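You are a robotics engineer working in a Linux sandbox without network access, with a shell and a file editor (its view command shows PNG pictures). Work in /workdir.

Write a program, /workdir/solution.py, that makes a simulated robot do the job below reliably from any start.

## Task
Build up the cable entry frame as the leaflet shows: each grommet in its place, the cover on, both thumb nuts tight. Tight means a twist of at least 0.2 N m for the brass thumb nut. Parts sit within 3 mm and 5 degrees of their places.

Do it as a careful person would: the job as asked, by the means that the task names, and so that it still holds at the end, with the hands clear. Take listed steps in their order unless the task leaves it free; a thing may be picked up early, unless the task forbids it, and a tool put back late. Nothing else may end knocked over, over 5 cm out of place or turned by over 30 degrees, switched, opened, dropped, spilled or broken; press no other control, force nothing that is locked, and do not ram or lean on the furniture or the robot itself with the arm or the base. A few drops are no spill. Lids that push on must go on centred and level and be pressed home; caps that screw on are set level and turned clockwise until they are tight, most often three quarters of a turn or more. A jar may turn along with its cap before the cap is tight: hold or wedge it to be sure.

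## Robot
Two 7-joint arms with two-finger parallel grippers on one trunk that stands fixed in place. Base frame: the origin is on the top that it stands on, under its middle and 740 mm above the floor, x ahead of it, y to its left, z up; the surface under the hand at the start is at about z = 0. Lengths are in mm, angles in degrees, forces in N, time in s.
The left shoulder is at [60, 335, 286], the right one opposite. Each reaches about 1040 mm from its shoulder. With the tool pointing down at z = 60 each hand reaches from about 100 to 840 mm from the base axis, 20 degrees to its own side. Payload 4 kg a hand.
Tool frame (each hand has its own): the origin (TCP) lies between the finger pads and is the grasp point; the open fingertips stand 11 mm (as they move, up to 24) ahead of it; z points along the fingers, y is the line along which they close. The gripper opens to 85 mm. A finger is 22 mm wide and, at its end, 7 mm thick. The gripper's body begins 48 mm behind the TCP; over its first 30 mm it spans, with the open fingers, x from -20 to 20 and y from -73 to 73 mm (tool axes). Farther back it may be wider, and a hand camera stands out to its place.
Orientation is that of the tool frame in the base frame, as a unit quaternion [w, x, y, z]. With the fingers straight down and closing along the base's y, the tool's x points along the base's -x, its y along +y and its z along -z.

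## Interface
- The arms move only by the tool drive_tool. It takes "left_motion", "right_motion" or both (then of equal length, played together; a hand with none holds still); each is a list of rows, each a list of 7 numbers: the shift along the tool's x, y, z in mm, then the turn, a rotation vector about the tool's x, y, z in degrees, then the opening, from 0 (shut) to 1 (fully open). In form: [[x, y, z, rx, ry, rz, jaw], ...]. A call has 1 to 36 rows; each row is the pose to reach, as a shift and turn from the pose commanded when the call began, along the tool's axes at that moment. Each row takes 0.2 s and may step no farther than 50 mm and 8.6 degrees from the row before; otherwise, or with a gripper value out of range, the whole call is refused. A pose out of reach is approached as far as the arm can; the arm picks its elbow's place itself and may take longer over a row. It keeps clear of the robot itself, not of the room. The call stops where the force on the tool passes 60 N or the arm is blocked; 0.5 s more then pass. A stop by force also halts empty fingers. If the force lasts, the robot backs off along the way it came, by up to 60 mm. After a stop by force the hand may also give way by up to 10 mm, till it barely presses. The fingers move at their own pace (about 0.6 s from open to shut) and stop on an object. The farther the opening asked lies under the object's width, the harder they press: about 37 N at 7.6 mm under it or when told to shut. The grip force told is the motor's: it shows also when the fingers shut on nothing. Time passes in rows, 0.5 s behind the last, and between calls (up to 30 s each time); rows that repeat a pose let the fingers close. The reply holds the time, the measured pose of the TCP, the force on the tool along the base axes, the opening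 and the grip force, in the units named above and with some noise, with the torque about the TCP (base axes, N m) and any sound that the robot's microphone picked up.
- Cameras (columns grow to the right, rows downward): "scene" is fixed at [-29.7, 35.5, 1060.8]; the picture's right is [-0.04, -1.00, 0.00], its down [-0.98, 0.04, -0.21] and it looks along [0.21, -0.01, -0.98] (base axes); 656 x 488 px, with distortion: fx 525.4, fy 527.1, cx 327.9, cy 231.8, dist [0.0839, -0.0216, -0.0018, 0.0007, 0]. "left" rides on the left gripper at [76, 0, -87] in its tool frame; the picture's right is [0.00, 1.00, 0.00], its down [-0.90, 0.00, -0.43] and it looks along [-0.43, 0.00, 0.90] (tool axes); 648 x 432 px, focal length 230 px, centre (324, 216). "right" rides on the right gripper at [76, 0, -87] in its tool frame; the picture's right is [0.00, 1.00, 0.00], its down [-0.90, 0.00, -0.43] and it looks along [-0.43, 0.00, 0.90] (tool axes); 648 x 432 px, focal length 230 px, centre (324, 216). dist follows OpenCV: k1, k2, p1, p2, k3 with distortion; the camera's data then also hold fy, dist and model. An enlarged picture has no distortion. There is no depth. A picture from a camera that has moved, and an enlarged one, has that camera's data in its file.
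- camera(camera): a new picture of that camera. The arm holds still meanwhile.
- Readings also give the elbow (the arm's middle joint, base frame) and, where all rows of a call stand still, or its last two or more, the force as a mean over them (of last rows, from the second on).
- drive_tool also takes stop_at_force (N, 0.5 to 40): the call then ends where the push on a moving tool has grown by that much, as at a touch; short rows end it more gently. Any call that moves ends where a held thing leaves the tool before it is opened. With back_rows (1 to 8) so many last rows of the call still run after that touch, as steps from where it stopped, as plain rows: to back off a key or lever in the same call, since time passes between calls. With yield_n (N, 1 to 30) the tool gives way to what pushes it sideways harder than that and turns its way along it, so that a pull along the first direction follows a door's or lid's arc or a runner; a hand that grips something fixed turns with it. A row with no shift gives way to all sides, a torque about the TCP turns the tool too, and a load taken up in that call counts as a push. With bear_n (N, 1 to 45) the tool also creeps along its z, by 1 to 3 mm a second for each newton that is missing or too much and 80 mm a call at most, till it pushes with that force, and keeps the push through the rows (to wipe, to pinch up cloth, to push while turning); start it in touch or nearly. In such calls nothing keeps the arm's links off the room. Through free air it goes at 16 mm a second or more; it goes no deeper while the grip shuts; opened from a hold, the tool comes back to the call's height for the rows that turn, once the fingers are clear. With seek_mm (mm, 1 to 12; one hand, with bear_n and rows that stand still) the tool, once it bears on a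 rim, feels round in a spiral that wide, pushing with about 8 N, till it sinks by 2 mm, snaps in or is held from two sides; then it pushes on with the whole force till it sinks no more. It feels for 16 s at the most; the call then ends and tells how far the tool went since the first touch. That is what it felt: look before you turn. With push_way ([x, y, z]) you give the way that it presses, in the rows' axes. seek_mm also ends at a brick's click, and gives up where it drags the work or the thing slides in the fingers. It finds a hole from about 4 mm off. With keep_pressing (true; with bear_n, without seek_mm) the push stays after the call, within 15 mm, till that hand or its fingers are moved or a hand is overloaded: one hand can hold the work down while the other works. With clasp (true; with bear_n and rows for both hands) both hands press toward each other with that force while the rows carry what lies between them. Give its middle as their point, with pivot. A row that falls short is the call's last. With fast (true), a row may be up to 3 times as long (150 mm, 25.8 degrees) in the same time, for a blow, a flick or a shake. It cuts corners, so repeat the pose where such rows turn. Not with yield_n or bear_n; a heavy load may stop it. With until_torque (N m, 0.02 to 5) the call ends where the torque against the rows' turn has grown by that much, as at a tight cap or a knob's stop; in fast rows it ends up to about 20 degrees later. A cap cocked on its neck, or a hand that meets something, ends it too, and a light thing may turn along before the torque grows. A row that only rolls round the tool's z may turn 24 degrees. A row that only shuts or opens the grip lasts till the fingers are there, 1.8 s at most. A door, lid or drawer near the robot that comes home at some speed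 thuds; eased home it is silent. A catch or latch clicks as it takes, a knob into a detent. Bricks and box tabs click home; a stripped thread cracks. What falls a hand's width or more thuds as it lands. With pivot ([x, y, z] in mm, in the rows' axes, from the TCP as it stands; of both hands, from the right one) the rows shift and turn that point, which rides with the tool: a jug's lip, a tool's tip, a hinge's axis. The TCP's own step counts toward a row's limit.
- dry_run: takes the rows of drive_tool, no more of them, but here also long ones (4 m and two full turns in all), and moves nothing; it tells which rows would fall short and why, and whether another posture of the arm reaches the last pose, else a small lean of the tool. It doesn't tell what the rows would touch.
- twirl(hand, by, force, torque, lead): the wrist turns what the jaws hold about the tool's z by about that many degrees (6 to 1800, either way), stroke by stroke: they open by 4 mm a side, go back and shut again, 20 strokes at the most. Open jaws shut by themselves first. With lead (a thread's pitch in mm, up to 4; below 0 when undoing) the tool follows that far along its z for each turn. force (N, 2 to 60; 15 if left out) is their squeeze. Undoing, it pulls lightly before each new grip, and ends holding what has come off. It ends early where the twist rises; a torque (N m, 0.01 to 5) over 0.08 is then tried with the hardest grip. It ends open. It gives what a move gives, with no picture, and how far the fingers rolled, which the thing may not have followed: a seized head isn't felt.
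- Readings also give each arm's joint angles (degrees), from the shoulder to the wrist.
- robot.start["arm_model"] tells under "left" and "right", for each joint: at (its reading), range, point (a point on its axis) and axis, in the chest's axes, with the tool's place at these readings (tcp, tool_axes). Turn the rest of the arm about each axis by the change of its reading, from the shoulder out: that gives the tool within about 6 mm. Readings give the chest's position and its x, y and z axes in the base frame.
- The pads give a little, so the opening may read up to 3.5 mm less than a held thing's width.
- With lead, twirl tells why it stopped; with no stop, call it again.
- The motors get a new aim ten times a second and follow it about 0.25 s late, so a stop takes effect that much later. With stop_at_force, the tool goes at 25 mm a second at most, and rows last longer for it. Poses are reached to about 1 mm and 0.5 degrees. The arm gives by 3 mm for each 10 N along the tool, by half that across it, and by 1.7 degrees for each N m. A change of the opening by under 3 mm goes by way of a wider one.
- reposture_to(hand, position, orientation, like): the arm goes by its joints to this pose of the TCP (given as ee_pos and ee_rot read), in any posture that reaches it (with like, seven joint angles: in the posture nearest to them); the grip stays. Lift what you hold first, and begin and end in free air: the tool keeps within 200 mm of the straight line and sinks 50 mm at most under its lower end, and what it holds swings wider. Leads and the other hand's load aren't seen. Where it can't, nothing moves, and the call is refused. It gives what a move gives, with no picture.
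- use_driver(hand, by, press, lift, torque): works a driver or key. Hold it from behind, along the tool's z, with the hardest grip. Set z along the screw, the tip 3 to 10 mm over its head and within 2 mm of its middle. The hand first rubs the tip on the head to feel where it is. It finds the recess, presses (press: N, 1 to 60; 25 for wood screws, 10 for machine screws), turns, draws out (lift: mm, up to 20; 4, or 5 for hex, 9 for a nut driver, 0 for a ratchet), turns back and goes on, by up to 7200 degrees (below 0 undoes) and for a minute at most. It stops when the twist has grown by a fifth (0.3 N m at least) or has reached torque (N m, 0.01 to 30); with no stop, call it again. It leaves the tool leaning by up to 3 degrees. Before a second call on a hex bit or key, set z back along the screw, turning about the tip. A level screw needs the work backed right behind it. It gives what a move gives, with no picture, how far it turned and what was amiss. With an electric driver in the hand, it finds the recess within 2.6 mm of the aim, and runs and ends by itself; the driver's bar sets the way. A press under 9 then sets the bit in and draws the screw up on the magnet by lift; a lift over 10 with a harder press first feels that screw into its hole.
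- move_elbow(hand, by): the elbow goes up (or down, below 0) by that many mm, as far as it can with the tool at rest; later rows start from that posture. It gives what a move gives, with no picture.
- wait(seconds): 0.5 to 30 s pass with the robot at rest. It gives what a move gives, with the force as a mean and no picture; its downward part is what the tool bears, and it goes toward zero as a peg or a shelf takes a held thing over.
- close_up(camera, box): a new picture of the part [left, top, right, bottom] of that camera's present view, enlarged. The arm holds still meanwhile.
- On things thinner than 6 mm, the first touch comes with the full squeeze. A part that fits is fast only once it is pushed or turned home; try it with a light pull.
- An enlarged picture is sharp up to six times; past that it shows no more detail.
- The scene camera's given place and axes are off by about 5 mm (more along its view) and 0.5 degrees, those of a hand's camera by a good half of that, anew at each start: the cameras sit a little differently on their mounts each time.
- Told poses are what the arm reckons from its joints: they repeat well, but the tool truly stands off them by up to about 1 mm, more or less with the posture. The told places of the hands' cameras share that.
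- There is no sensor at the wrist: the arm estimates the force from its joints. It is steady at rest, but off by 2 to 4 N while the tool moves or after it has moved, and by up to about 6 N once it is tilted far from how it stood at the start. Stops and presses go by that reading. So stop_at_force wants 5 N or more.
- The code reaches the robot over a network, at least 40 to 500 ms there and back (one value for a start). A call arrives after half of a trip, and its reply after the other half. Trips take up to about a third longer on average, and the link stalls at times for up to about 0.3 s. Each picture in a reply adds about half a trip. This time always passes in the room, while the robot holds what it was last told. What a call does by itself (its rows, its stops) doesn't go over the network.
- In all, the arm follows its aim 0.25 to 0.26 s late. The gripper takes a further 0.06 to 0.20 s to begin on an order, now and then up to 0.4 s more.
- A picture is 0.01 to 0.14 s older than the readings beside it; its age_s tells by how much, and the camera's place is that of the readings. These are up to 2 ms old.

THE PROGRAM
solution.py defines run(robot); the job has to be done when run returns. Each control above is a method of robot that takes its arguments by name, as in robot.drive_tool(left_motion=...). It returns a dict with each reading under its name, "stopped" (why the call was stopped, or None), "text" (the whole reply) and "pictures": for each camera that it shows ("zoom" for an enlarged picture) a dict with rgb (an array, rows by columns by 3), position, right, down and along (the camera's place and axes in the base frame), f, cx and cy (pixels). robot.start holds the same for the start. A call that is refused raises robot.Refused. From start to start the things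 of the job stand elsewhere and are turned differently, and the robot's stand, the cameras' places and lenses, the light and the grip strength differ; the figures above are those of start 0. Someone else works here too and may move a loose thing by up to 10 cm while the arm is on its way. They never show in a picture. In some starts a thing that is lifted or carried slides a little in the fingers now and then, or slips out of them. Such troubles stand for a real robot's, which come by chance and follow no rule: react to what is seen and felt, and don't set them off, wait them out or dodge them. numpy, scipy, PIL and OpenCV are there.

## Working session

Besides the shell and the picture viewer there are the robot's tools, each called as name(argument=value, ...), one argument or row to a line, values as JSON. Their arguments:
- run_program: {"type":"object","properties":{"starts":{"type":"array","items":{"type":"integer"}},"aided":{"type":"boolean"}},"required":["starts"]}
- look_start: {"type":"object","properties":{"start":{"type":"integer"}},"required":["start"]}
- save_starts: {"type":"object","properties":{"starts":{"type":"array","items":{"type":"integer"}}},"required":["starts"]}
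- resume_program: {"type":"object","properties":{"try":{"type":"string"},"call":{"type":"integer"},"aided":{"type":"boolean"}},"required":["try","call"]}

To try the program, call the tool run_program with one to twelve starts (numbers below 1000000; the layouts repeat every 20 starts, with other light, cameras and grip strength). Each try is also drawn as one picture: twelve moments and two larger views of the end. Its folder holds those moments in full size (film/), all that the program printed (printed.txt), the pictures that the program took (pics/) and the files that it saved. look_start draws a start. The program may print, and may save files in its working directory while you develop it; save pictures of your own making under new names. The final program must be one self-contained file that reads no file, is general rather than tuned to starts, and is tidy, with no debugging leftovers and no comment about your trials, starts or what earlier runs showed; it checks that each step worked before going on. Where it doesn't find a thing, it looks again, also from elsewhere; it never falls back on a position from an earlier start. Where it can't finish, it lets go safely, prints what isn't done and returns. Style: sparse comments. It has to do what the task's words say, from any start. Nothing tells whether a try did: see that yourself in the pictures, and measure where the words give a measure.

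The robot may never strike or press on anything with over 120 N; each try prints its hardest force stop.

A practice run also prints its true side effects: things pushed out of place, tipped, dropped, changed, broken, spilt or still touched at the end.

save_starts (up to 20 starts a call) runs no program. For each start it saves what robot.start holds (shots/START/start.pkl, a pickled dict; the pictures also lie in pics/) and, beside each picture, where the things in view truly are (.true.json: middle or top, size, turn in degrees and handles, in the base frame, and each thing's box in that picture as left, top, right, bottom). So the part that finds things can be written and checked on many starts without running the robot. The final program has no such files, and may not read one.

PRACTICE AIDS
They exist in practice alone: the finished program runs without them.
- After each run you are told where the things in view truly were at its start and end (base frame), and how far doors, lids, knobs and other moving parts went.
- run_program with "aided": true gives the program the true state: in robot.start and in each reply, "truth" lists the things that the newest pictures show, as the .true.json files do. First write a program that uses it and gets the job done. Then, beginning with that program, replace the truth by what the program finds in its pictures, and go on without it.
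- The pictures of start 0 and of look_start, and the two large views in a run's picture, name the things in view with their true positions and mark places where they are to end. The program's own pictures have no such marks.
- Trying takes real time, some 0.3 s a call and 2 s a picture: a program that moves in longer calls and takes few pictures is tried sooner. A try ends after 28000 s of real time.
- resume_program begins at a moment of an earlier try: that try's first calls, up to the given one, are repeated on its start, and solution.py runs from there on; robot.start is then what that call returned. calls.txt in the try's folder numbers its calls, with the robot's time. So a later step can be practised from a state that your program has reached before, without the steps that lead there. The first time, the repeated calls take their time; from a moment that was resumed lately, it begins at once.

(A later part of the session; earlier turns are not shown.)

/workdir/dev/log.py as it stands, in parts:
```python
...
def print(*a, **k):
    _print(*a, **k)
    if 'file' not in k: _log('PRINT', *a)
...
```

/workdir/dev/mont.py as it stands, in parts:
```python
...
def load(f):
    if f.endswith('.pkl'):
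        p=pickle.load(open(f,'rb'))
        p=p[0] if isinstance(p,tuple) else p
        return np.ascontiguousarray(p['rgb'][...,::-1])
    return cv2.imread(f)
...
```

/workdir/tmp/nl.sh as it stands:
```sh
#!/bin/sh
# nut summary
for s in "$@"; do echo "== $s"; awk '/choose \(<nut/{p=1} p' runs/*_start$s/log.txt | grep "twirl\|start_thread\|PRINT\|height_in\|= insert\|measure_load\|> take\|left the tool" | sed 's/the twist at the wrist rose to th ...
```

```bash
cd /workdir && for s in 24 25 34; do echo == $s; awk '/choose \(<nut/{p=1} p' runs/013_start$s/log.txt | grep -B14 -m1 "left the tool" | grep -v "frame\|look\|in_hand" | cut -c1-170; done; N=14 tmp/nl.sh 38 36; N=30 tmp/nl.sh 27 30 32 | grep "twirl\|=="
```

```text
== 24
 678.7    76   = follow right 4 [[414.8 -84.9  73.6] h150.0 [-0.1 -0.5]] err[-0.3 -0.3 -0.4] F[-0.3 -0.5 -2.1] o25.6 q7 -85.2   
 678.7    76 > insert (<nut [-75.   0.  99.] yaw0.0 z[0.0, 0.0, 1.0] s1.00>)
 687.2    76   = follow right 36 [[310.1 165.1 152.7] h20.3 [0.  0.2]] err[-0.1  0.   0.4] F[ 0.1 -0.5  0.1] o25.6 q7 98.5   
 687.2    77   = measure_load [-0.1  0.  21.5] lean [-0.5  0.1]
 688.5    77   = follow right 2 [[310.1 165.2 140.1] h20.3 [ 0.3 -0.3]] err[-0.3 -0.1  0.5] F[ 1.1 -0.3  0.8] o25.6 q7 97.6   
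 689.5    77   = follow right 2 [[310.2 165.1 130.3] h19.8 [-0.1 -0.5]] err[-0.2 -0.2 -0.3] F[-0.2 -1.   0.7] o25.6 q7 96.6   
 690.6    77   = follow right 2 [[310.9 164.8 125.9] h20.2 [-0.1 -0.7]] err[ 0.5 -0.5  2.9] F[-0.1 -4.   5.7] o25.6 q7 96.3   
 698.4    77   = follow right 33 [[310.  164.6 123.8] h130.3 [-0. -1.]] err[-1.4 -0.  -0.2] F[-3.  -4.9  7.2] o25.2 q7 -125.1   
 699.4    77   = follow right 2 [[310.  164.6 123.8] h130.3 [ 0.1 -1. ]] err[ 0.  0. -4.] F[-2.  -2.3 -1.2] o25.2 q7 -125.0   
 699.4    77   = start_thread False
 700.7    77   = follow right 2 [[311.  169.  150.5] h130.3 [-0.1 -1.2]] err[1.  4.4 7.9] F[-0.7 -0.5  1. ] o15.9 q7 -125.2 FAILED stopped in row 2 (right hand): the held
== 25
 376.9    37   = follow left 4 [[ 430.  -143.1   73.7] h89.8 [-0.1  0.7]] err[ 0.3 -0.3  0.4] F[0.3 0.8 0.3] o25.5 q7 19.2   
 376.9    37 > insert (<nut [-75.   0.  99.] yaw0.0 z[0.0, 0.0, 1.0] s1.00>)
 383.4    37   = follow left 26 [[309.5  16.4 153. ] h-120.0 [-0.4  0.2]] err[-0.6 -0.1  0.4] F[ 0.2  1.8 -0.7] o25.5 q7 -110.8   
 383.4    37   = measure_load [-0.8 -0.1 21.4] lean [ 0.6 -0.1]
 384.8    37   = follow left 2 [[309.7  17.2 140. ] h-119.5 [-0.   0.4]] err[-0.1  0.2  0.4] F[0.2 0.5 0.2] o25.5 q7 -111.7   
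 385.7    37   = follow left 2 [[310.   17.1 130.1] h-119.9 [-0.2  0.8]] err[ 0.2  0.1 -0.5] F[-0.6  1.7 -0.2] o25.5 q7 -111.6   
 386.8    37   = follow left 2 [[309.9  16.6 125.7] h-119.9 [-0.2  0.8]] err[ 0.1 -0.4  2.7] F[-0.5  1.4  5.4] o25.5 q7 -111.6   
 394.6    37   = follow left 33 [[308.8  16.4 124.8] h-9.9 [-0.2  0.7]] err[-0.2 -0.1  1. ] F[-1.4  2.4 11. ] o25.2 q7 93.0   
 395.5    37   = follow left 2 [[308.9  16.4 124.9] h-9.9 [-0.2  0.7]] err[ 0.1  0.  -3.9] F[ 0.6 -0.1 -2.6] o25.2 q7 92.4   
 395.5    37   = start_thread False
 396.9    37   = follow left 2 [[309.1  16.5 143.7] h-9.9 [-0.3  0.6]] err[0.2 0.1 1.1] F[-0.1  0.3 -0.2] o16.0 q7 94.0 FAILED stopped in row 2 (left hand): the held thin
== 34
 929.3    82   = follow left 2 [[ 257.9 -185.8  130.1] h-139.8 [ 0.4 -1. ]] err[-0.7 -0.2  0.7] F[0.7 1.1 0.3] o25.1 q7 -68.1   
 930.6    82   = follow left 2 [[ 258.6 -185.8  129.3] h-139.1 [ 0.3 -1.1]] err[ 0.  -0.2 -0.1] F[ 0.5  1.1 -0.1] o25.1 q7 -68.5   
 931.8    82   = follow left 2 [[ 258.5 -185.9  129.3] h-139.8 [ 0.3 -1.1]] err[-0.1 -0.3 -0.1] F[0.9 0.9 0.2] o25.1 q7 -68.0   
 933.1    82   = follow left 2 [[ 258.9 -185.3  126. ] h-139.7 [ 0.4 -1.2]] err[0.3 0.3 4.2] F[1.8 0.1 6.3] o25.1 q7 -67.6   
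 941.3    82   = follow left 33 [[ 260.6 -185.4  125. ] h-29.4 [ 0.1 -1.2]] err[ 0.  -0.1  0.9] F[-0.3  2.7  8.7] o25.1 q7 155.5   
 942.5    82   = follow left 2 [[ 260.6 -185.4  125. ] h-29.4 [ 0.1 -1.2]] err[ 0.  0. -4.] F[0.8 0.9 2.7] o25.1 q7 155.5   
 942.5    82   = start_thread False
 943.8    82   = follow left 2 [[ 259.4 -185.   128.3] h-29.5 [ 0.3 -0.9]] err[ -1.2   0.4 -13.1] F[  3.4  -5.3 -18.1] o25.1 q7 155.4 FAILED  
 943.8    82 PRINT Looking again: the left hand stopped: it fell short of its goal
 943.8    82 > clear_hand ()
 943.8    82 > put_down ()
 943.8    82   = measure_load [-0.2 -0.  23.8] lean [-1.2  0.4]
 946.2    82   = follow left 13 [[ 264.3 -186.   163.1] h-28.4 [-0.4 -1.6]] err[-83.1 -45.8 106.8] F[ 1.   0.7 -0.6] o16.1 q7 154.7 FAILED stopped in row 3 (left hand): t
== 38
 782.4   100 > take (<grasp left [[225.5 -39.9  28.8] h90.0 [-0.3  0.8]] w25 j39 direct=True>, <nut [225.6 -40.2   7.4] z[0.01, -0.01, 1.0]>)
 796.1   100   = follow left 26 [[290.    2.2 153.3] h-154.9 [0.3 0.2]] err[-19.9 -12.9   0.3] F[ 0.5 -2.6 -1.7] o16.0 q7 -74.6 FAILED stopped in row 
 796.1   100 PRINT Looking again: the left hand stopped: stopped in row 7 (left hand): the held thing left the tool; the commanded pose is now the mea
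 836.9   114 > take (<grasp right [[ 340.6 -291.3   35. ] h-90.0 [0.5 0.4]] w25 j39 direct=True>, <nut [ 340.8 -291.1   11.1] z[0.01, 0.01, 1.0]>)
 845.0   114   = insert False
 845.0   114   = measure_load [ 0.1 -0.  23.7] lean [-0.3  0.2]
 860.1   115 > take (<grasp right [[ 396.5 -116.5   28.5] h-45.0 [-0.1  0.5]] w25 j39 direct=True>, <nut [ 396.3 -116.4    7.1] z[-0.01, 0.01, 1.0]>)
 868.2   116   = insert False
 868.2   116   = measure_load [ 0.1 -0.  21. ] lean [0.  0.1]
 881.8   117 > take (<grasp right [[ 396.4 -115.8   28. ] h-45.0 [-0.  0.]] w25 j39 direct=True>, <nut [ 396.4 -115.8    6.6] z[-0.0, 0.0, 1.0]>)
 889.8   117   = insert False
 889.8   117   = measure_load [-0. -0. 21.] lean [-0.4 -0.2]
 903.0   118 > take (<grasp right [[ 396.6 -116.1   28.1] h-45.0 [0.5 0.3]] w25 j39 direct=True>, <nut [ 396.6 -115.9    6.7] z[0.0, 0.01, 1.0]>)
 911.0   118   = insert False
== 36
 477.7    54 > take (<grasp right [[324.9 -83.5  28.5] h-90.0 [-0.3 -0.4]] w25 j39 direct=True>, <nut [324.8 -83.7   7. ] z[-0.0, -0.01, 1.0]>)
 490.7    54   = measure_load [ 0.4  0.1 20.8] lean [-0.3  0.4]
 508.6    54   = start_thread True
 508.6    54   = insert True
 574.5    54   twirl 720 0.35 [209.9, 64.7, 124.1] 720.0 6 None 
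 633.3    54   twirl 720 0.35 [209.8, 64.5, 123.6] 720.0 6 None 
 693.4    54   twirl 720 0.35 [209.6, 63.9, 121.9] 690.0 7 None 
 740.4    54   twirl 720 0.35 [209.4, 64.9, 122.7] 178.0 5 TWIST 
 748.6    54   twirl 90 0.35 [209.5, 65.0, 122.8] 90.0 2 None 
 818.8    54   twirl 720 0.35 [209.6, 65.0, 122.4] 720.0 6 None 
 851.8    54   twirl 720 0.35 [209.9, 64.8, 121.7] 89.0 4 TWIST 
 859.3    54   twirl 90 0.35 [209.6, 64.6, 121.7] 90.0 2 None 
 914.8    54   twirl 720 0.35 [209.7, 64.7, 121.9] 479.0 5 TWIST 
 923.6    54   twirl 90 0.35 [209.6, 64.9, 121.7] 90.0 2 None 
== 27
 472.8    41   twirl 720 0.35 [259.9, 64.5, 127.2] 720.0 6 None 
 532.0    41   twirl 720 0.35 [259.9, 64.5, 125.9] 720.0 6 None 
 599.0    41   twirl 720 0.35 [260.4, 64.4, 125.4] 621.0 8 None 
 610.3    41   twirl 720 0.35 [261.0, 64.6, 125.1] 2.0 2 TWIST 
 776.3    72   twirl 720 0.35 [259.5, -85.5, 127.3] 720.0 5 None 
 834.8    72   twirl 720 0.35 [260.1, -85.3, 126.3] 720.0 5 None 
 886.8    72   twirl 720 0.35 [259.4, -85.4, 125.8] 494.0 5 TWIST 
 898.6    72   twirl 90 0.35 [259.2, -85.6, 125.7] 1.0 2 TWIST 
== 30
 480.7    38   twirl 720 0.35 [260.5, 165.1, 123.7] 720.0 6 None 
 539.8    38   twirl 720 0.35 [260.0, 165.1, 122.9] 720.0 6 None 
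 591.7    38   twirl 720 0.35 [260.4, 165.5, 122.8] 483.0 6 TWIST 
 600.5    38   twirl 90 0.35 [260.0, 164.9, 122.7] 90.0 2 None 
 612.3    38   twirl 720 0.35 [259.8, 165.3, 122.7] 1.0 2 TWIST 
 720.9    39   twirl 720 0.35 [260.5, 15.0, 124.4] 720.0 6 None 
 779.8    39   twirl 720 0.35 [260.4, 14.9, 123.3] 720.0 6 None 
 833.0    40   twirl 720 0.35 [260.5, 15.1, 122.7] 488.0 6 TWIST 
 841.8    40   twirl 90 0.35 [260.8, 15.2, 123.0] 90.0 2 None 
 881.5    40   twirl 720 0.35 [260.7, 15.2, 123.3] 150.0 5 TWIST 
 898.6    40   twirl 90 0.35 [260.5, 15.1, 123.0] 90.0 3 None 
 910.2    40   twirl 720 0.35 [260.5, 14.8, 122.9] 1.0 2 TWIST 
== 32
 534.3    40   twirl 720 0.35 [259.7, 115.2, 127.6] 720.0 5 None 
 592.8    40   twirl 720 0.35 [259.8, 115.3, 126.0] 720.0 5 None 
 646.6    40   twirl 720 0.35 [259.7, 115.0, 125.0] 496.0 5 TWIST 
 658.4    40   twirl 90 0.35 [259.7, 115.1, 124.9] 1.0 2 TWIST 
 767.4    46   twirl 720 0.35 [259.8, -34.6, 128.6] 720.0 5 None 
 834.6    46   twirl 720 0.35 [260.4, -35.0, 127.8] 540.0 7 None 
 898.0    46   twirl 720 0.35 [260.1, -35.0, 127.4] 550.0 7 None 
 922.4    46   twirl 720 0.35 [259.7, -34.7, 126.8] 87.0 3 TWIST 
 944.1    46   twirl 90 0.35 [259.2, -34.8, 126.4] 57.0 3 TWIST 
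 973.0    46   twirl 90 0.35 [259.4, -34.8, 126.4] 57.0 4 TWIST 
1002.1    46   twirl 90 0.35 [259.9, -34.9, 126.3] 58.0 4 TWIST 
1013.8    46   twirl 90 0.35 [260.1, -34.8, 126.3] 0.0 2 TWIST 
```

```bash
cd /workdir && grep -n "UNREACHED" runs/013_start*/log.txt | awk -F: '{print $1}' | uniq -c; grep -m3 UNREACHED runs/013_start38/log.txt | cut -c1-900; echo; grep -B4 -A1 "fell short of its goal" runs/013_start38/log.txt | cut -c1-220;  grep -B3 "changed by as much as was asked; the commanded pose now lies" runs/013_start39/log.txt | grep -B3 PRINT | cut -c1-230
```

```text
     60 runs/013_start24/log.txt
     80 runs/013_start25/log.txt
      9 runs/013_start31/log.txt
      6 runs/013_start36/log.txt
      4 runs/013_start37/log.txt
    447 runs/013_start38/log.txt
 500.8    61   UNREACHED left ([[300.  519.9 330.2] h90.1 [ 0. -0.]], [[ 261.  -331.1  330.2] h90.0 [-0.  -0.1]], [[ 261.  -331.1   83.1] h90.0 [-0.  -0.1]], [[ 261.  -331.1   38.1] h90.0 [-0.  -0.1]]) ['left hand would fall short: row 19, 20, 21, 22, 23 (row 19: joint 4, 6 at its end (1 is at the shoulder); short by 6.0 mm and 0.0 degrees; another posture of the arm reaches the last pose)']
 500.8    61   UNREACHED left ([[300.  519.9 330.2] h90.1 [ 0. -0.]], [[260.   94.4 330.2] h57.7 [ 0. -0.]], [[ 261.  -331.1  330.2] h90.0 [-0.  -0.1]], [[ 261.  -331.1   83.1] h90.0 [-0.  -0.1]], [[ 261.  -331.1   38.1] h90.0 [-0.  -0.1]]) ['left hand would fall short: row 11, 12, 13 (row 11: joint 4, 6 at its end (1 is at the shoulder); short by 7.0 mm and 1.0 degrees; another posture of the arm reaches the last pose)']
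 500.8    61   UNREACHED left ([[300.  519.9 330.2] h90.1 [ 0. -0.]], [[330.   94.4 330.2] h66.3 [-0. -0.]], [[ 261.  -331.1  330.2] h90.0 [-0.  -0.1]], [[ 261.  -331.1   83.1] h90.0 [-0.  -0.1]], [[ 261.  -331.1   38.1] h90.0 [-0.  -0.1]]) ['left hand would fall short: row 11, 12, 13 (row 11: joint 4, 6 at its end (1 is at the shoulder); short by 9.0 mm and 1.0 degrees; another posture of the arm reaches the last pose)']

 582.9    66   UNREACHED right ([[ 304.1 -419.5  150. ] h-133.7 [-0. -0.]], [[ 330.  -226.8  150. ] h-105.8 [-0. -0.]], [[310.3 -34.2 150. ] h-90.1 [ 0.  -0.2]], [[310.3 -34.2 135.1] h-90.1 [ 0.  -0.2]], [[310.3 -34.2  8
 582.9    66   UNREACHED right ([[ 304.1 -419.5  150. ] h-133.7 [-0. -0.]], [[ 260.  -226.8  150. ] h-99.4 [-0. -0.]], [[310.3 -34.2 150. ] h-90.1 [ 0.  -0.2]], [[310.3 -34.2 135.1] h-90.1 [ 0.  -0.2]], [[310.3 -34.2  86
 582.9    66   UNREACHED right ([[ 304.1 -419.5  135.1] h-133.7 [-0. -0.]], [[ 400.  -226.8  135.1] h-109.8 [-0. -0.]], [[310.3 -34.2 135.1] h-90.1 [ 0.  -0.2]], [[310.3 -34.2 135.1] h-90.1 [ 0.  -0.2]], [[310.3 -34.2  8
 590.5    66   = follow right 24 [[311.2 -40.6 200.3] h-90.9 [ 0.4 -0.1]] err[ 0.9 -6.4 65.2] F[ 0.2 -0.6  0. ] o20.0 q7 -9.9 FAILED  
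 590.5    66 PRINT Looking again: the right hand stopped: it fell short of its goal
 590.5    66 > clear_hand ()
--
 677.2    82   UNREACHED right ([[ 303.4 -419.9  150. ] h-133.8 [0.  0.1]], [[ 330.  -226.9  150. ] h-106.0 [-0. -0.]], [[310.6 -33.8 150. ] h-90.5 [0.1 0.1]], [[310.6 -33.8 134.3] h-90.5 [0.1 0.1]], [[310.6 -33.8  85.8]
 677.2    82   UNREACHED right ([[ 303.4 -419.9  150. ] h-133.8 [0.  0.1]], [[ 260.  -226.9  150. ] h-99.6 [ 0. -0.]], [[310.6 -33.8 150. ] h-90.5 [0.1 0.1]], [[310.6 -33.8 134.3] h-90.5 [0.1 0.1]], [[310.6 -33.8  85.8] 
 677.2    82   UNREACHED right ([[ 303.4 -419.9  134.3] h-133.8 [0.  0.1]], [[ 400.  -226.9  134.3] h-110.0 [ 0. -0.]], [[310.6 -33.8 134.3] h-90.5 [0.1 0.1]], [[310.6 -33.8 134.3] h-90.5 [0.1 0.1]], [[310.6 -33.8  85.8]
 684.8    82   = follow right 24 [[310.2 -39.  200.1] h-90.8 [-0.1  0.1]] err[-0.4 -5.2 65.8] F[-0.4 -2.2 -0.8] o20.0 q7 -8.2 FAILED  
 684.8    82 PRINT Looking again: the right hand stopped: it fell short of its goal
 684.8    82 > clear_hand ()
 192.4    26 > take (<grasp right [[ 294.7 -435.    31.6] h-134.8 [0.1 0.1]] w20 j34 direct=True>, <black [ 294.7 -435.    12.4] yaw45.2 z[0.0, -0.0, 1.0] s1.00>)
 194.1    26   = follow right 2 [[ 294.7 -434.5   66.9] h-134.8 [ 0.1 -0. ]] err[-0.   0.5  0.3] F[ 0.8 -0.1  1. ] o34.1 q7 74.2   
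 196.2    26   = follow right 2 [[ 295.1 -434.8   38.2] h-134.8 [-0.  0.]] err[0.4 0.2 6.6] F[ 1.4 -1.4  2.7] o34.3 q7 74.8 FAILED stopped in row 2 (right hand): the force on the tool changed by as much as was asked; the commanded
 196.2    26 PRINT Looking again: the right hand stopped: stopped in row 2 (right hand): the force on the tool changed by as much as was asked; the commanded pose now lies on the row's line, as far along as the tool got
--
 241.0    42 > take (<grasp right [[ 294.7 -435.5   31.6] h45.2 [-0.1 -0.1]] w20 j34 direct=True>, <black [ 294.8 -435.5   12.5] yaw45.2 z[0.0, -0.0, 1.0] s1.00>)
 242.7    42   = follow right 2 [[ 294.5 -435.    66.6] h45.2 [-0.4 -0.2]] err[-0.2  0.5 -0. ] F[ 0.7 -0.7  3.1] o33.5 q7 -111.0   
 244.8    42   = follow right 2 [[ 295.8 -435.3   38.2] h45.2 [ 0.1 -0. ]] err[1.1 0.2 6.6] F[ 1.1 -0.6  1.7] o33.5 q7 -110.5 FAILED stopped in row 2 (right hand): the force on the tool changed by as much as was asked; the command
 244.8    42 PRINT Looking again: the right hand stopped: stopped in row 2 (right hand): the force on the tool changed by as much as was asked; the commanded pose now lies on the row's line, as far along as the tool got
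```

```bash
cd /workdir && for s in 38 24 25 31 36 37; do echo == $s; grep UNREACHED runs/013_start$s/log.txt | sed "s/.*UNREACHED \([a-z]*\).*\['/\1 /; s/row [0-9, ]*(row [0-9]*://; s/short by [0-9.]* mm and [0-9.]* degrees//; s/hand would fall short://; s/(1 is at the shoulder)//" | cut -c1-170 | sort | uniq -c | sort -rn | head -4; done; grep -m1 -A0 "582.9.*UNREACHED" runs/013_start38/log.txt | cut -c1-600; awk '$1>=838 && $1<=846' runs/013_start38/log.txt | grep UNREACHED | head -2 | cut -c1-600; sed -n '/^ 192.4/,/^ 196.2/p' runs/013_start39/log.txt | head -0; sed -n '/= survey/,/follow/p' runs/013_start39/log.txt | head -26 | cut -c1-100
```

```text
== 38
    441 right right   joint 1 at its end ; ; another posture of the arm reaches the last pose)']
      4 left left   joint 4, 6 at its end ; ; another posture of the arm reaches the last pose)']
      2 right right   joint 1, 4 at its end ; ; another posture of the arm reaches the last pose)']
== 24
     48 left left   joint 1 at its end ; ; another posture of the arm reaches the last pose)']
      8 right right   the arm would meet the other arm; ; another posture of the arm reaches the last pose)']
      3 left left   joint 3, 4 at its end ; ; another posture of the arm reaches the last pose)']
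      1 left left   joint 4 at its end ; ; another posture of the arm reaches the last pose)']
== 25
     62 left left   joint 4, 6 at its end ; ; another posture of the arm reaches the last pose)']
     18 left left   joint 6 at its end ; ; another posture of the arm reaches the last pose)']
== 31
      5 right right   joint 4 at its end ; ; another posture of the arm reaches the last pose)']
      3 right right   joint 4, 6 at its end ; ; another posture of the arm reaches the last pose)']
      1 right right   joint 6 at its end ; ; another posture of the arm reaches the last pose)']
== 36
      5 right right   joint 4 at its end ; ; another posture of the arm reaches the last pose)']
      1 right right   joint 6 at its end ; ; another posture of the arm reaches the last pose)']
== 37
      3 left left   the arm would meet the other arm; ; another posture of the arm reaches the last pose)']
      1 left left   joint 6 at its end ; ; another posture of the arm reaches the last pose)']
 582.9    65   UNREACHED right ([[ 304.1 -419.5  150. ] h-133.7 [-0. -0.]], [[310.3 -34.2 150. ] h-90.1 [ 0.  -0.2]], [[310.3 -34.2 135.1] h-90.1 [ 0.  -0.2]], [[310.3 -34.2  86.6] h-90.1 [ 0.  -0.2]]) ['right hand would fall short: row 12, 13, 14, 15, 16 (row 12: joint 1 at its end (1 is at the shoulder); short by 20.0 mm and 2.0 degrees; another posture of the arm reaches the last pose)']
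 845.0   114   UNREACHED right ([[ 340.5 -291.2  155.7] h-90.0 [0.5 0.5]], [[310.3  14.9 155.7] h9.5 [ 0.1 -0.1]], [[310.3  14.9 155.7] h9.5 [ 0.1 -0.1]], [[310.3  14.9 123.4] h9.5 [ 0.1 -0.1]]) ['right hand would fall short: row 14, 15, 16, 17, 18, 19 (row 14: joint 1 at its end (1 is at the shoulder); short by 16.0 mm and 5.0 degrees; another posture of the arm reaches the last pose)']
 845.0   114   UNREACHED right ([[ 340.5 -291.2  155.7] h-90.0 [0.5 0.5]], [[ 330.  -138.1  155.7] h-35.8 [ 0. -0.]], [[310.3  14.9 155.7] h9.5 [ 0.1 -0.1]], [[310.3  14.9 155.7] h9.5 [ 0.1 -0.1]], [[310.3  14.9 123.4] h9.5 [ 0.1 -0.1]]) ['right hand would fall short: row 15, 16, 17, 18, 19, 20 (row 15: joint 1 at its end (1 is at the shoulder); short by 12.0 mm and 3.0 degrees; another posture of the arm reaches the last pose)']
  34.8    18   = survey < [310.3 -59.4  -0.3] yaw-89.9 z[0.0, 0.0, 1.0] s1.00>
      < [ 569.  -133.5   -0.1] yaw-94.3 z[-0.0, -0.0, 1.0] s1.00>
      < [695.   0.   0.] yaw0.0 z[0.0, 0.0, 1.0] s1.00>
      < [ 310.4 -294.    -0. ] yaw90.0 z[-0.0, -0.0, 1.0] s1.00>
      < [312.5 179.1   0.6] yaw90.0 z[0.0, -0.0, 1.0] s1.00>
      <cover [413.3 -70.9   6.5] yaw79.0 z[-0.01, -0.01, 1.0] s1.00>
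      <blue [ 410.5 -223.3   11.7] yaw16.7 z[0.05, 0.0, 1.0] s0.78>
      <nut [ 141.  -247.6    7. ] yaw-0.0 z[0.01, 0.01, 1.0] s0.76>
      <blue [428.4 234.4  11.9] yaw25.2 z[0.02, -0.0, 1.0] s0.71>
      <black [257.8 222.9  11.6] yaw165.2 z[0.01, -0.0, 1.0] s0.71>
      <green [ 83.8 201.4  11.7] yaw-1.3 z[-0.01, 0.01, 1.0] s0.70>
      <black [ 295.  -434.9   11.8] yaw45.3 z[0.0, -0.0, 1.0] s0.69>
      <grey [441.1 178.9  11.7] yaw26.6 z[0.0, 0.05, 1.0] s0.69>
      <grey [ 166.4 -357.5   11.7] yaw84.7 z[0.01, -0.01, 1.0] s0.66>
      <red [ 206.9 -132.4   11.6] yaw27.1 z[0.01, 0.0, 1.0] s0.64>
      <grey [405.5  98.8  11.4] yaw143.3 z[0.0, -0.01, 1.0] s0.63>
      <red [232.8  17.2  11.3] yaw124.3 z[0.0, 0.01, 1.0] s0.59>
      <green [541.8 310.9  11.3] yaw70.6 z[0.02, 0.01, 1.0] s0.44>
      <grey [257.9 243.6  11.8] yaw3.0 z[0.04, 0.0, 1.0] s0.42>
  56.0    18   = follow left 19 [[274.6 -59.  160. ] h0.1 [-0.2  0. ]] err[-0.2  0.   0.4] F[-0.5  1
 212.7    41   = survey < [310.2 -60.1  -0.2] yaw-90.0 z[0.0, 0.0, 1.0] s1.00>
      < [ 569.  -133.7    0. ] yaw-94.2 z[-0.0, -0.0, 1.0] s1.00>
      < [695.   0.   0.] yaw0.0 z[0.0, 0.0, 1.0] s1.00>
      < [312.8 176.3   0.6] yaw90.0 z[0.0, -0.0, 1.0] s1.00>
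      < [ 310.5 -294.3    0.1] yaw90.0 z[-0.0, -0.0, 1.0] s1.00>
      <cover [413.4 -70.8   6.7] yaw79.1 z[-0.01, -0.01, 1.0] s1.00>
```

```bash
cd /workdir && python - <<'E'
import pickle,numpy as np
s=pickle.load(open('shots/18/start.pkl','rb'))
for h in ('left','right'):
    m=s['arm_model'][h]
    print(h,{k:np.round(v,1).tolist() for k,v in m.items() if k in('range','at')})
print(s['arm_model']['left'].keys()); m=s['arm_model']['left']; print(np.round(m['point'],1).tolist(),np.round(m['axis'],2).tolist(),m['tcp'])
E
grep -n "look 3[0-9]\|look 2[0-9]" runs/013_start39/log.txt | sed -n '1,12p' | tr '\n' ' '
```

```text
left {'at': [24.0, 22.3, -14.4, 65.0, 5.4, 93.2, 143.0], 'range': [[-175.0, 175.0], [-126.0, 126.0], [-175.0, 175.0], [2.0, 145.0], [-175.0, 175.0], [-117.0, 117.0], [-175.0, 175.0]]}
right {'at': [27.1, 27.7, 65.1, 83.0, -25.1, 84.9, -142.4], 'range': [[-175.0, 175.0], [-126.0, 126.0], [-175.0, 175.0], [2.0, 145.0], [-175.0, 175.0], [-117.0, 117.0], [-175.0, 175.0]]}
dict_keys(['at', 'range', 'point', 'axis', 'slides', 'tcp', 'tool_axes'])
[[60.0, 330.0, -128.3], [62.2, 334.9, 0.0], [137.8, 308.1, 194.6], [207.0, 270.5, 389.8], [369.1, 140.0, 402.4], [453.3, 76.1, 408.5], [453.4, 75.7, 241.0]] [[0.0, 0.0, -1.0], [0.41, 0.91, 0.0], [0.35, -0.15, 0.92], [0.6, 0.79, -0.09], [0.8, -0.6, 0.06], [0.6, 0.8, -0.0], [0.0, -0.0, -1.0]] [453.5, 75.5, 99.0]
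136: 113.2    21   look 20 left f1079 146: 124.7    21   look 21 right f1103 157: 135.0    22   look 22 right f741 169: 143.2    22   look 23 right f1079 178: 146.7    22   look 24 right f1103 189: 156.4    23   look 25 right f730 201: 164.2    23   look 26 right f1079 209: 168.0    23   look 27 right f1128 220: 178.2    24   look 28 right f752 234: 187.9    24   look 29 right f1103 243: 192.4    25   look 30 right f1103 257: 202.8    26   look 31 right f496 
```

```bash
cd /workdir && sed -n '300,303p' runs/013_start38/calls.txt | cut -c1-400; ls runs/013_start38/pics | head -5; ls runs/013_start38/film | head -20; awk '$1>=540 && $1<=583' runs/013_start38/log.txt | grep "follow\|take" | cut -c1-150 | tail -12
```

```text
300 492.8 s drive_tool
301 494.2 s drive_tool
302 494.4 s close_up
303 496.0 s dry_run
000_left.json
000_left.png
000_right.json
000_right.png
000_scene.json
00_0s.png
01_67s.png
02_103s.png
03_186s.png
04_259s.png
05_404s.png
06_557s.png
07_812s.png
08_952s.png
09_1169s.png
10_1365s.png
11_1663s.png
 547.0    64   = follow left 2 [[ 310.1 -112.6  113. ] h90.2 [-0.  -0.2]] err[-0.3 -0.3 -0. ] F[ 0.2 -1.1 -0.9] o20.0 q7 20.7   
 549.2    64   = follow left 2 [[ 310.4 -112.5   86.9] h89.7 [-0.3 -0. ]] err[ 0.  -0.2  3.4] F[-0.6  1.   5.9] o20.0 q7 20.2   
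 551.0    64   = follow left 2 [[ 310.3 -112.5   86.8] h89.8 [-0.3 -0. ]] err[-0.1  0.  -0.1] F[ 1.  -0.8 -0.2] o29.2 q7 20.2   
 552.4    64   = follow left 3 [[ 310.6 -112.4  128.8] h89.8 [-0.3 -0. ]] err[ 0.2  0.1 -3.1] F[ 2.1 -2.6 -1. ] o29.2 q7 21.0   
 560.2    64   = follow left 24 [[300.3 519.4 331.4] h90.0 [ 0.2 -0. ]] err[ 0.3 -0.6  1.4] F[ 0.6 -1.5 -1.3] o84.8 q7 127.8   
 568.7    64   = follow right 31 [[ 315.6 -428.6   70. ] h135.8 [  2.4 -41.4]] err[-0.2  0.3 -0.7] F[ 1.1 -0.6  1. ] o39.6 q7 -34.0   
 575.1    65   = follow right 21 [[ 304.6 -419.4   75.9] h-133.7 [ 0. -0.]] err[-0.1  0.2  0.2] F[ 0.8 -0.6 -0.4] o34.4 q7 7.2   
 575.1    65 > take (<grasp right [[ 304.3 -419.4   31.3] h-133.7 [0.  0.1]] w20 j34 direct=True>, <red [ 304.3 -419.4   12.1] yaw46.3 z[0.0, -0.0, 1.
 577.5    65   = follow right 2 [[ 304.5 -419.3   66.6] h-133.7 [-0.  -0.1]] err[0.2 0.1 0.3] F[ 0.7 -1.   0.6] o34.4 q7 4.5   
 579.9    65   = follow right 2 [[ 304.3 -419.7   31.3] h-133.7 [ 0. -0.]] err[-0.  -0.3  0. ] F[ 0.9 -0.3  0.4] o34.4 q7 -5.7   
 581.3    65   = follow right 2 [[ 304.3 -419.7   31.5] h-133.7 [-0.  -0.1]] err[-0.  -0.2  0.2] F[ 0.8 -0.2  0.6] o20.0 q7 -5.7   
 582.9    65   = follow right 4 [[ 303.9 -419.3   76. ] h-133.7 [ 0. -0.]] err[-0.4  0.3 -0.4] F[ 0.7 -1.  -0.4] o20.0 q7 9.1   
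```

View /workdir/runs/013_start38/film.png

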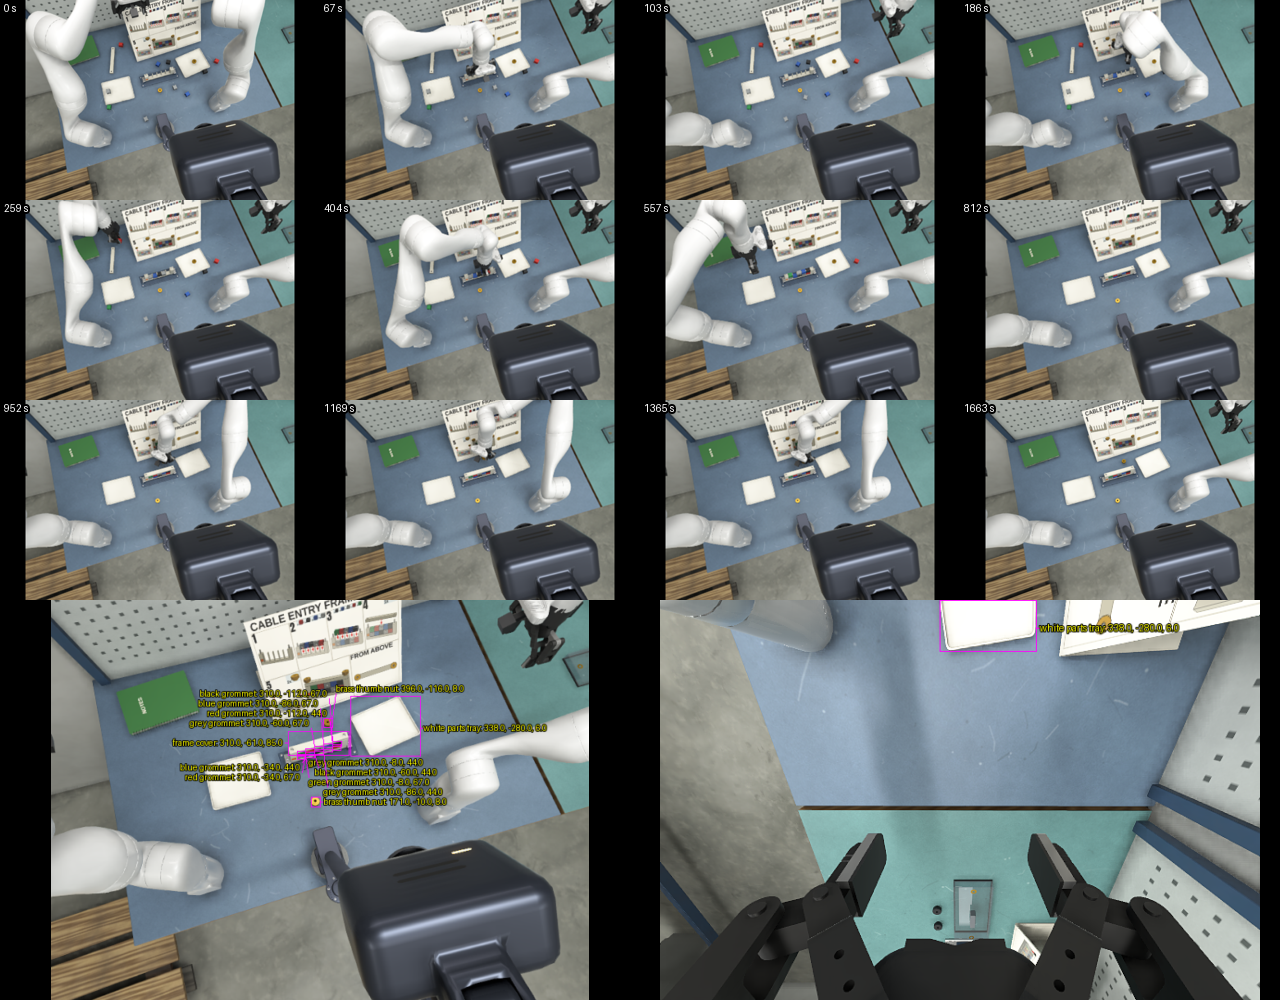

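```bash
cd /workdir && grep -h -B1 "FAILED.*the he" runs/013_start36/log.txt | cut -c1-140; echo slides; for s in 24 25 27 29 30 31 32 34 36 37 38 39; do awk '/choose \(<nut/{exit} 1' runs/013_start$s/log.txt | grep measure_load | sed 's/.*measure_load//; s/[][]/ /g; s/lean//' | awk -v s=$s '($1>1.5||$1<-1.5||$3>24.5||$3<18){printf "%s(%s,%s,%s) ",s,$1,$3,$4}'; done; echo; echo cover tries; for s in 24 25 27 29 30 31 32 34 36 37 38 39; do awk '/> insert \(<cover/{p=1;n=0} p&&/measure_load/{n++} p&&/= insert/{printf "%d%s ",n,substr($NF,1,1);p=0}' runs/013_start$s/log.txt; done; echo; echo grommet tries; cat runs/013_start*/log.txt | awk '/> insert \(<(gre|red|bl)/{p=1;n=0} p&&/measure_load/{n++} p&&/= insert/{c[n $NF]++;p=0} END{for(k in c)print k,c[k]}';  cat runs/013_start*/log.txt | grep height_in | awk '{print $NF}' | sort -n | awk '{a[NR]=$1}END{print NR,a[1],a[2],a[3],a[int(NR/2)],a[NR-3],a[NR-2],a[NR-1],a[NR]}'; grep -c "height_in_seat None" runs/013_start*/log.txt | tr '\n' ' '; grep -B6 -m1 "PRINT Looking" runs/013_start27/log.txt | cut -c1-200; grep "<nut" runs/013_start27/log.txt | head -12| cut -c1-120
```

```text
1258.9   106   = measure_load [-0.4 -0.  15.1] lean [ 0.3 -0.4]
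1265.5   107   = follow left 25 [[ 348.3 -189.3  152.7] h97.0 [-0.6  0.3]] err[-8.3 14.4 98.7] F[-0.1 -0.7 -0.9] o19.2 q7 43.3 FAILED stoppe
--
1305.0   119 > insert (<nut [-75.   0.  99.] yaw0.0 z[0.0, 0.0, 1.0] s1.00>)
1306.0   119   = follow right 23 [[ 318.  -132.4   76. ] h-89.8 [-0.  -0.2]] err[ 108.4 -196.2  -76.6] F[-0.8  1.  -0.6] o15.7 q7 76.0 FAILE
--
1400.2   136   = follow left 25 [[ 317.9 -132.2   55. ] h89.8 [-0.7  1.1]] err[-0.8  0.   0.8] F[-0.4 -1.5 -1.2] o15.9 q7 59.0   
1401.0   136   = follow left 2 [[ 318.1 -132.2   54.9] h89.8 [-0.6  1. ]] err[-0.6  0.  28.7] F[ 0.3 -0.7 -1. ] o15.9 q7 59.1 FAILED stopped
--
1694.8   168 > insert (<nut [-75.   0.  99.] yaw0.0 z[0.0, 0.0, 1.0] s1.00>)
1695.8   168   = follow right 12 [[300.7  29.2  72.5] h-15.2 [ 0.  -0.2]] err[ 90.4 -35.7 -82.8] F[-0.7  0.5 -0.4] o16.5 q7 103.1 FAILED sto
--
2405.5   257 > insert (<nut [-75.   0.  99.] yaw0.0 z[0.0, 0.0, 1.0] s1.00>)
2406.4   257   = follow left 12 [[301.2 -20.5  72.4] h-150.0 [ 0.6 -0. ]] err[ 92.  -84.7 -82.8] F[-2.  -1.2 -1.5] o15.7 q7 -32.6 FAILED sto
--
2639.3   307   = measure_load [-0.1  0.  22.4] lean [-1.9 -0.2]
2643.5   308   = follow right 12 [[299.6  52.1  54.4] h-15.1 [-0.2 -1.8]] err[ 0.4 -0.2 -0.5] F[0.2 1.6 1. ] o15.7 q7 78.0 FAILED stopped in
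slides
24(1.3,17.6,10.5) 24(1.4,17.4,10.5) 24(40.,32.,15.) 30(0.8,24.8,-0.3) 31(0.2,16.2,2.6) 34(0.4,25.7,0.3) 34(3.2,20.4,0.9) 36(1.7,23.5,-1.3) 38(-0.3,24.7,-0.3) 38(1.3,17.3,-1.) 38(1.3,25.2,1.) 38(-0.1,25.8,15.1) 38(-0.4,26.8,17.4) 
cover tries
1T 1T 1T 1T 1T 1F 1T 1T 1T 2T 1T 1T 1T 
grommet tries
2False 1
1False 6
0False 9
1True 120
3False 2
140 -0.81 -0.73 -0.71 0.85 1.42 1.58 2.04 3.08
runs/013_start24/log.txt:0 runs/013_start25/log.txt:0 runs/013_start27/log.txt:0 runs/013_start29/log.txt:0 runs/013_start30/log.txt:0 runs/013_start31/log.txt:0 runs/013_start32/log.txt:0 runs/013_start34/log.txt:0 runs/013_start36/log.txt:0 runs/013_start37/log.txt:0 runs/013_start38/log.txt:0 runs/013_start39/log.txt:0  613.0    42   = choose (<nut [304.8  31.6   7.2] yaw0.0 z[0.01, -0.04, 1.0] s0.90>, <nut [75.  0. 99.] yaw0.0 z[0.0, 0.0, 1.0] s1.00>)
 613.0    43   = plan (7.09, <grasp left [[304.6  32.7  33.6] h0.0 [-2.5 -0.5]] w25 j39 direct=True>)
 617.8    43   = follow left 10 [[304.1  32.5  78.1] h0.2 [-2.4 -0.5]] err[-0.5 -0.2 -0.5] F[-0.1  0.9  0.6] o39.1 q7 88.2   
 617.8    43   look 54 left f1241
 617.8    43     recognise (0.00, None)
 617.8    43     recognise (0.00, None)
 617.8    43 PRINT Looking again: the nut is not where it was seen
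      <nut [304.8  31.6   7.2] yaw0.0 z[0.01, -0.04, 1.0] s0.90>
      <nut [ 137.2 -206.6    7.2] yaw0.1 z[-0.02, -0.01, 1.0] s0.71>
 379.0    40   = choose (<nut [ 137.2 -206.6    7.2] yaw0.1 z[-0.02, -0.01, 1.0] s0.71>, <nut [-75.   0.  99.] yaw0.0 z[
 383.9    41   = look_again <nut [ 137.7 -206.     7.3] yaw0.3 z[0.01, -0.01, 1.0] s1.00>
 383.9    41 > take (<grasp left [[ 137.6 -205.8   28.8] h120.0 [-0.   0.6]] w25 j39 direct=True>, <nut [ 137.7 -206.   
 391.0    41 > insert (<nut [-75.   0.  99.] yaw0.0 z[0.0, 0.0, 1.0] s1.00>)
 410.9    41 > tighten (<nut [-75.   0.  99.] yaw0.0 z[0.0, 0.0, 1.0] s1.00>)
 613.0    42   = choose (<nut [304.8  31.6   7.2] yaw0.0 z[0.01, -0.04, 1.0] s0.90>, <nut [75.  0. 99.] yaw0.0 z[0.0, 0.
      <nut [304.9  31.9   7.2] yaw0.0 z[0.01, -0.04, 1.0] s0.93>
      <nut [303.6  32.5   7.6] yaw0.0 z[-0.07, 0.01, 1.0] s1.00>
      <nut [ 208.2 -322.7   16.5] yaw179.8 z[0.0, 1.0, -0.0] s0.54>
 665.1    70   = choose (<nut [303.6  32.5   7.6] yaw0.0 z[-0.07, 0.01, 1.0] s1.00>, <nut [75.  0. 99.] yaw0.0 z[0.0, 0.
```

```bash
cd /workdir && awk '$1>=1294 && $1<=1307 || $1>=1686&&$1<=1696' runs/013_start36/log.txt | grep -v "plan\|recog" | cut -c1-175; echo; for s in 24 25 27 29 30 31 32 34 36 37 39; do awk -v s=$s '/> insert \(<(gre|red|bl|cov)/{p=1;n=0;t=$1} p&&/measure_load/{n++} p&&/= insert/{if($NF=="False")printf "%s:%s:%d ",s,t,n;p=0} /height_in_seat/&&$NF>1.9{printf "H%s:%s ",s,$1}' runs/013_start$s/log.txt; done
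```

```text
1298.1   119   = follow right 9 [[ 318.  -133.3   73.8] h-89.8 [-0.7 -0.4]] err[-0.3 -0.3  0.4] F[ 1.2  0.2 -0.6] o39.7 q7 76.3   
1298.1   119   look 123 right f1241
1298.1   119   = look_again <nut [ 318.2 -132.5    7.1] yaw-0.4 z[-0.0, -0.01, 1.0] s1.00>
1298.1   119 > take (<grasp right [[ 318.2 -132.4   28.5] h-90.0 [-0.1 -0.4]] w25 j39 direct=True>, <nut [ 318.2 -132.5    7.1] yaw-0.4 z[-0.0, -0.01, 1.0] s1.00>)
1299.9   119   = follow right 2 [[ 317.9 -132.8   63.7] h-89.8 [-0.2 -0.5]] err[-0.3 -0.4  0.2] F[-1.1  1.7  1.1] o39.7 q7 76.8   
1302.1   119   = follow right 2 [[ 317.8 -132.    28. ] h-89.8 [-0.2 -0.5]] err[-0.4  0.4 -0.5] F[-0.2 -0.2  0.4] o39.7 q7 80.1   
1303.5   119   = follow right 2 [[ 317.8 -132.    28.1] h-89.8 [-0.2 -0.4]] err[-0.2  0.2 -0.2] F[ 0.  -0.3  0.1] o25.7 q7 80.1   
1305.0   119   = follow right 4 [[ 317.9 -132.    73.9] h-90.0 [-0.1 -0.2]] err[-0.   0.1  0.7] F[-1.5 -0.4 -2.4] o15.7 q7 76.5   
1305.0   119 > insert (<nut [-75.   0.  99.] yaw0.0 z[0.0, 0.0, 1.0] s1.00>)
1306.0   119   = follow right 23 [[ 318.  -132.4   76. ] h-89.8 [-0.  -0.2]] err[ 108.4 -196.2  -76.6] F[-0.8  1.  -0.6] o15.7 q7 76.0 FAILED stopped in row 2 (right hand): th
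1306.0   119 PRINT Looking again: the right hand stopped: stopped in row 2 (right hand): the held thing left the tool; the commanded pose is now the measured one
1306.0   119 > clear_hand ()
1306.0   119 > release (65.00)
1688.0   167   = follow right 4 [[299.6  28.2  70.7] h-15.3 [-0.1 -0.1]] err[-0.4  0.9 -0.3] F[-0.7  2.   0.8] o39.7 q7 104.0   
1688.0   167   look 179 right f1241
1688.0   167   = look_again <nut [300.4  28.4   2.6] yaw0.7 z[-0.0, 0.0, 1.0] s1.00>
1688.0   168 > take (<grasp right [[300.4  28.4  26.5] h-15.0 [0.  0.1]] w25 j39 direct=True>, <nut [300.4  28.4   2.6] yaw0.7 z[-0.0, 0.0, 1.0] s1.00>)
1689.8   168   = follow right 2 [[300.7  28.8  61. ] h-15.2 [-0.2  0.3]] err[ 0.3  0.4 -0.5] F[ 0.  -0.5  0.3] o39.7 q7 104.5   
1692.0   168   = follow right 2 [[300.4  28.5  26.5] h-15.2 [-0.2  0.3]] err[-0.   0.1  0. ] F[-0.9  1.   0.7] o39.7 q7 103.7   
1693.4   168   = follow right 2 [[300.4  28.5  26.4] h-15.2 [-0.1 -0.2]] err[-0.   0.1 -0.1] F[ 0.6  0.7 -0.5] o25.1 q7 103.1   
1694.8   168   = follow right 4 [[300.2  28.6  71.6] h-15.2 [-0.1 -0.2]] err[-0.2  0.1  0.1] F[-0.3  0.8 -0.2] o16.5 q7 103.3   
1694.8   168 > insert (<nut [-75.   0.  99.] yaw0.0 z[0.0, 0.0, 1.0] s1.00>)
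1695.8   168   = follow right 12 [[300.7  29.2  72.5] h-15.2 [ 0.  -0.2]] err[ 90.4 -35.7 -82.8] F[-0.7  0.5 -0.4] o16.5 q7 103.1 FAILED stopped in row 1 (right hand): the hel
1695.8   168 PRINT Looking again: the right hand stopped: stopped in row 1 (right hand): the held thing left the tool; the commanded pose is now the measured one
1695.8   168 > clear_hand ()
1695.8   168 > release (65.00)

24:67.3:1 24:86.3:2 24:111.3:3 24:148.6:3 24:186.0:1 25:170.4:1 H25:366.7 29:242.3:0 31:464.7:1 34:88.0:0 36:95.5:0 36:111.5:0 36:211.5:0 37:116.7:0 39:72.4:0 39:87.2:0 
```

```bash
cd /workdir && awk '$1>=58 && $1<=200' runs/013_start24/log.txt | grep "take\|in_hand\|measure_load\|FAILED\|= insert\|PRINT\| look \|UNREA" | sed 's/FAILED.*/STOP/; s/ s1.00//g' | cut -c1-150 | head -50; for x in 29:242.3 34:88.0 36:95.5 37:116.7 39:72.4; do s=${x%:*}; t=${x#*:}; echo "= $x"; grep -B6 -A1 "^ *$t .*> insert" runs/013_start$s/log.txt | grep "take\|UNRE\|= insert\|> insert" | sed 's/ s1.00//g' | cut -c1-190; done
```

```text
  60.7    19   look 14 left f1079
  60.7    19 > take (<grasp left [[225.9  59.2  34.3] h52.7 [-0.  -0.5]] w20 j34 direct=True>, <red [226.   59.3  12.6] yaw52.7 z[0.01, -0.0, 1.0]>)
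  70.4    19   look 15 left f720
  70.4    19   = in_hand 0.99
  70.4    19   = measure_load [ 0.1 -0.1 21.9] lean [-0.6  0.4]
  70.4    19   = insert False
  70.4    19   look 16 left f856
  70.4    20   = in_hand 0.99
  70.4    20   = measure_load [ 0.1 -0.1 21.8] lean [-0.5  0.4]
  76.0    20   = follow left 2 [[396.4   4.   34.1] h90.2 [ 0.4 -0.7]] err[0.3 0.1 3.8] F[-0.1  1.7  1.1] o20.0 q7 14.0 STOP
  80.0    20   look 17 left f1079
  80.0    20 > take (<grasp left [[396.1   4.2  34.2] h90.4 [-0.  -0.4]] w20 j34 direct=True>, <red [396.2   4.4  12.5] yaw90.4 z[0.01, -0.0, 1.0]>)
  89.2    20   look 18 left f720
  89.2    20   = in_hand 0.99
  89.2    20   = measure_load [ 0.5 -0.  22. ] lean [-0.   0.2]
  92.7    20   = follow left 3 [[310.7  34.8 112. ] h90.1 [ 0.1 -0.2]] err[ 0.3  0.3 48.7] F[-0.4  0.9 -1.9] o20.0 q7 10.8 STOP
  95.1    20   look 19 left f720
  95.1    21   = in_hand 0.98
  95.1    21   = measure_load [ 0.2 -0.  21.1] lean [-2.8  0.1]
  95.1    21   = insert False
  95.1    21   look 20 left f842
  95.1    21   = in_hand 0.99
  95.1    21   = measure_load [ 0.3 -0.  20.9] lean [-2.9  0.1]
 100.7    21   = follow left 2 [[396.2   2.9  33.3] h89.6 [ 0.  -2.8]] err[ 0.2 -0.4  3.9] F[-1.5  1.3  1.1] o20.0 q7 13.4 STOP
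 104.7    21   look 21 left f1079
 104.7    22 > take (<grasp left [[396.2   3.6  33.9] h89.7 [-0.1 -0.3]] w20 j34 direct=True>, <red [396.2   3.8  12.3] yaw89.7 z[0.01, -0.0, 1.0]>)
 118.6    22   look 22 left f709
 118.6    22   = in_hand 0.98
 118.6    22   = measure_load [-0.4  0.1 22. ] lean [-0.4 -0.2]
 122.0    22   = follow left 3 [[311.1  35.1 112.6] h-89.8 [-0.  -0.3]] err[ 0.7 -0.1 49.2] F[-1.5  2.4  1.7] o20.0 q7 -136.8 STOP
 124.4    22   look 23 left f720
 124.4    22   = in_hand 0.95
 124.4    22   = measure_load [-0.4  0.  21.9] lean [-0.3 -0.2]
 128.1    22   = follow left 3 [[310.3  35.7 110.6] h-90.4 [ 0.1 -0.4]] err[ 0.1 -0.1 47.2] F[-0.8  1.8  0. ] o20.0 q7 -136.0 STOP
 130.5    22   look 24 left f720
 130.5    22   = in_hand 0.87
 130.5    22   = measure_load [ 1.3  0.  17.6] lean [10.5  0. ]
 130.5    22   = insert False
 130.5    23   look 25 left f842
 130.5    23   = in_hand 0.90
 130.5    23   = measure_load [ 1.4 -0.  17.4] lean [10.5  0.1]
 137.2    23   = follow left 2 [[392.5   1.3  30.2] h-149.7 [ 0.  10.7]] err[ 0.5 -0.4  4.9] F[-3.   3.   0.2] o20.0 q7 -99.7 STOP
 141.8    23   look 26 left f1079
 141.8    24 > take (<grasp left [[396.5   3.5  34.3] h-149.7 [ 0.  -0.4]] w20 j34 direct=True>, <red [396.4   3.4  12.7] yaw30.3 z[-0.01, -0.0, 1.0]>
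 152.2    24   look 27 left f709
 152.2    24   = in_hand 0.98
 152.2    24   = measure_load [-0.2  0.1 22.2] lean [-0.3 -0.2]
 155.8    24   = follow left 3 [[310.3  35.3 112.2] h-90.1 [ 0.1 -0.2]] err[ 0.1 -0.5 48.2] F[-0.4  1.7 -0.1] o20.0 q7 -138.0 STOP
 163.4    24   look 28 left f720
 163.4    24   = in_hand 0.99
= 29:242.3
 234.9    53 > take (<grasp right [[ 334.9 -312.    33.7] h-172.3 [-0.  -0.1]] w20 j34 direct=True>, <red [ 334.9 -312.    12.1] yaw7.7 z[-0.0, 0.0, 1.0]>)
 242.3    53 > insert (<red [52.   0.  43.5] yaw0.0 z[0.0, 0.0, 1.0]>)
 242.3    53   = insert False
= 34:88.0
  79.8    21 > take (<grasp left [[ 354.3 -188.8   33.4] h172.9 [ 0.  -0.1]] w20 j34 direct=True>, <red [ 354.3 -188.8   11.8] yaw172.9 z[0.0, 0.0, 1.0]>)
  88.0    21 > insert (<red [52.   0.  43.5] yaw0.0 z[0.0, 0.0, 1.0]>)
  88.0    21   = insert False
= 36:95.5
  88.9    23 > take (<grasp left [[379.  -20.7  34.3] h66.1 [ 0.1 -0.3]] w20 j34 direct=True>, <grey [379.  -20.6  12.7] yaw66.1 z[0.0, 0.0, 1.0]>)
  95.5    23 > insert (<grey [-52.    0.   43.5] yaw0.0 z[0.0, 0.0, 1.0]>)
  95.5    23   = insert False
= 37:116.7
 109.2    23 > take (<grasp left [[394.4 -42.9  34.1] h134.8 [-0. -0.]] w20 j34 direct=True>, <grey [394.4 -42.9  12.4] yaw134.8 z[0.0, -0.0, 1.0]>)
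 116.7    23 > insert (<grey [-52.    0.   43.5] yaw0.0 z[0.0, 0.0, 1.0]>)
 116.7    23   = insert False
= 39:72.4
  65.9    19 > take (<grasp left [[ 206.6 -132.6   34.1] h27.2 [ 0.1 -0.3]] w20 j34 direct=True>, <red [ 206.7 -132.5   12.4] yaw27.2 z[0.01, 0.0, 1.0]>)
  72.4    19 > insert (<red [52.   0.  43.5] yaw0.0 z[0.0, 0.0, 1.0]>)
  72.4    19   = insert False
```

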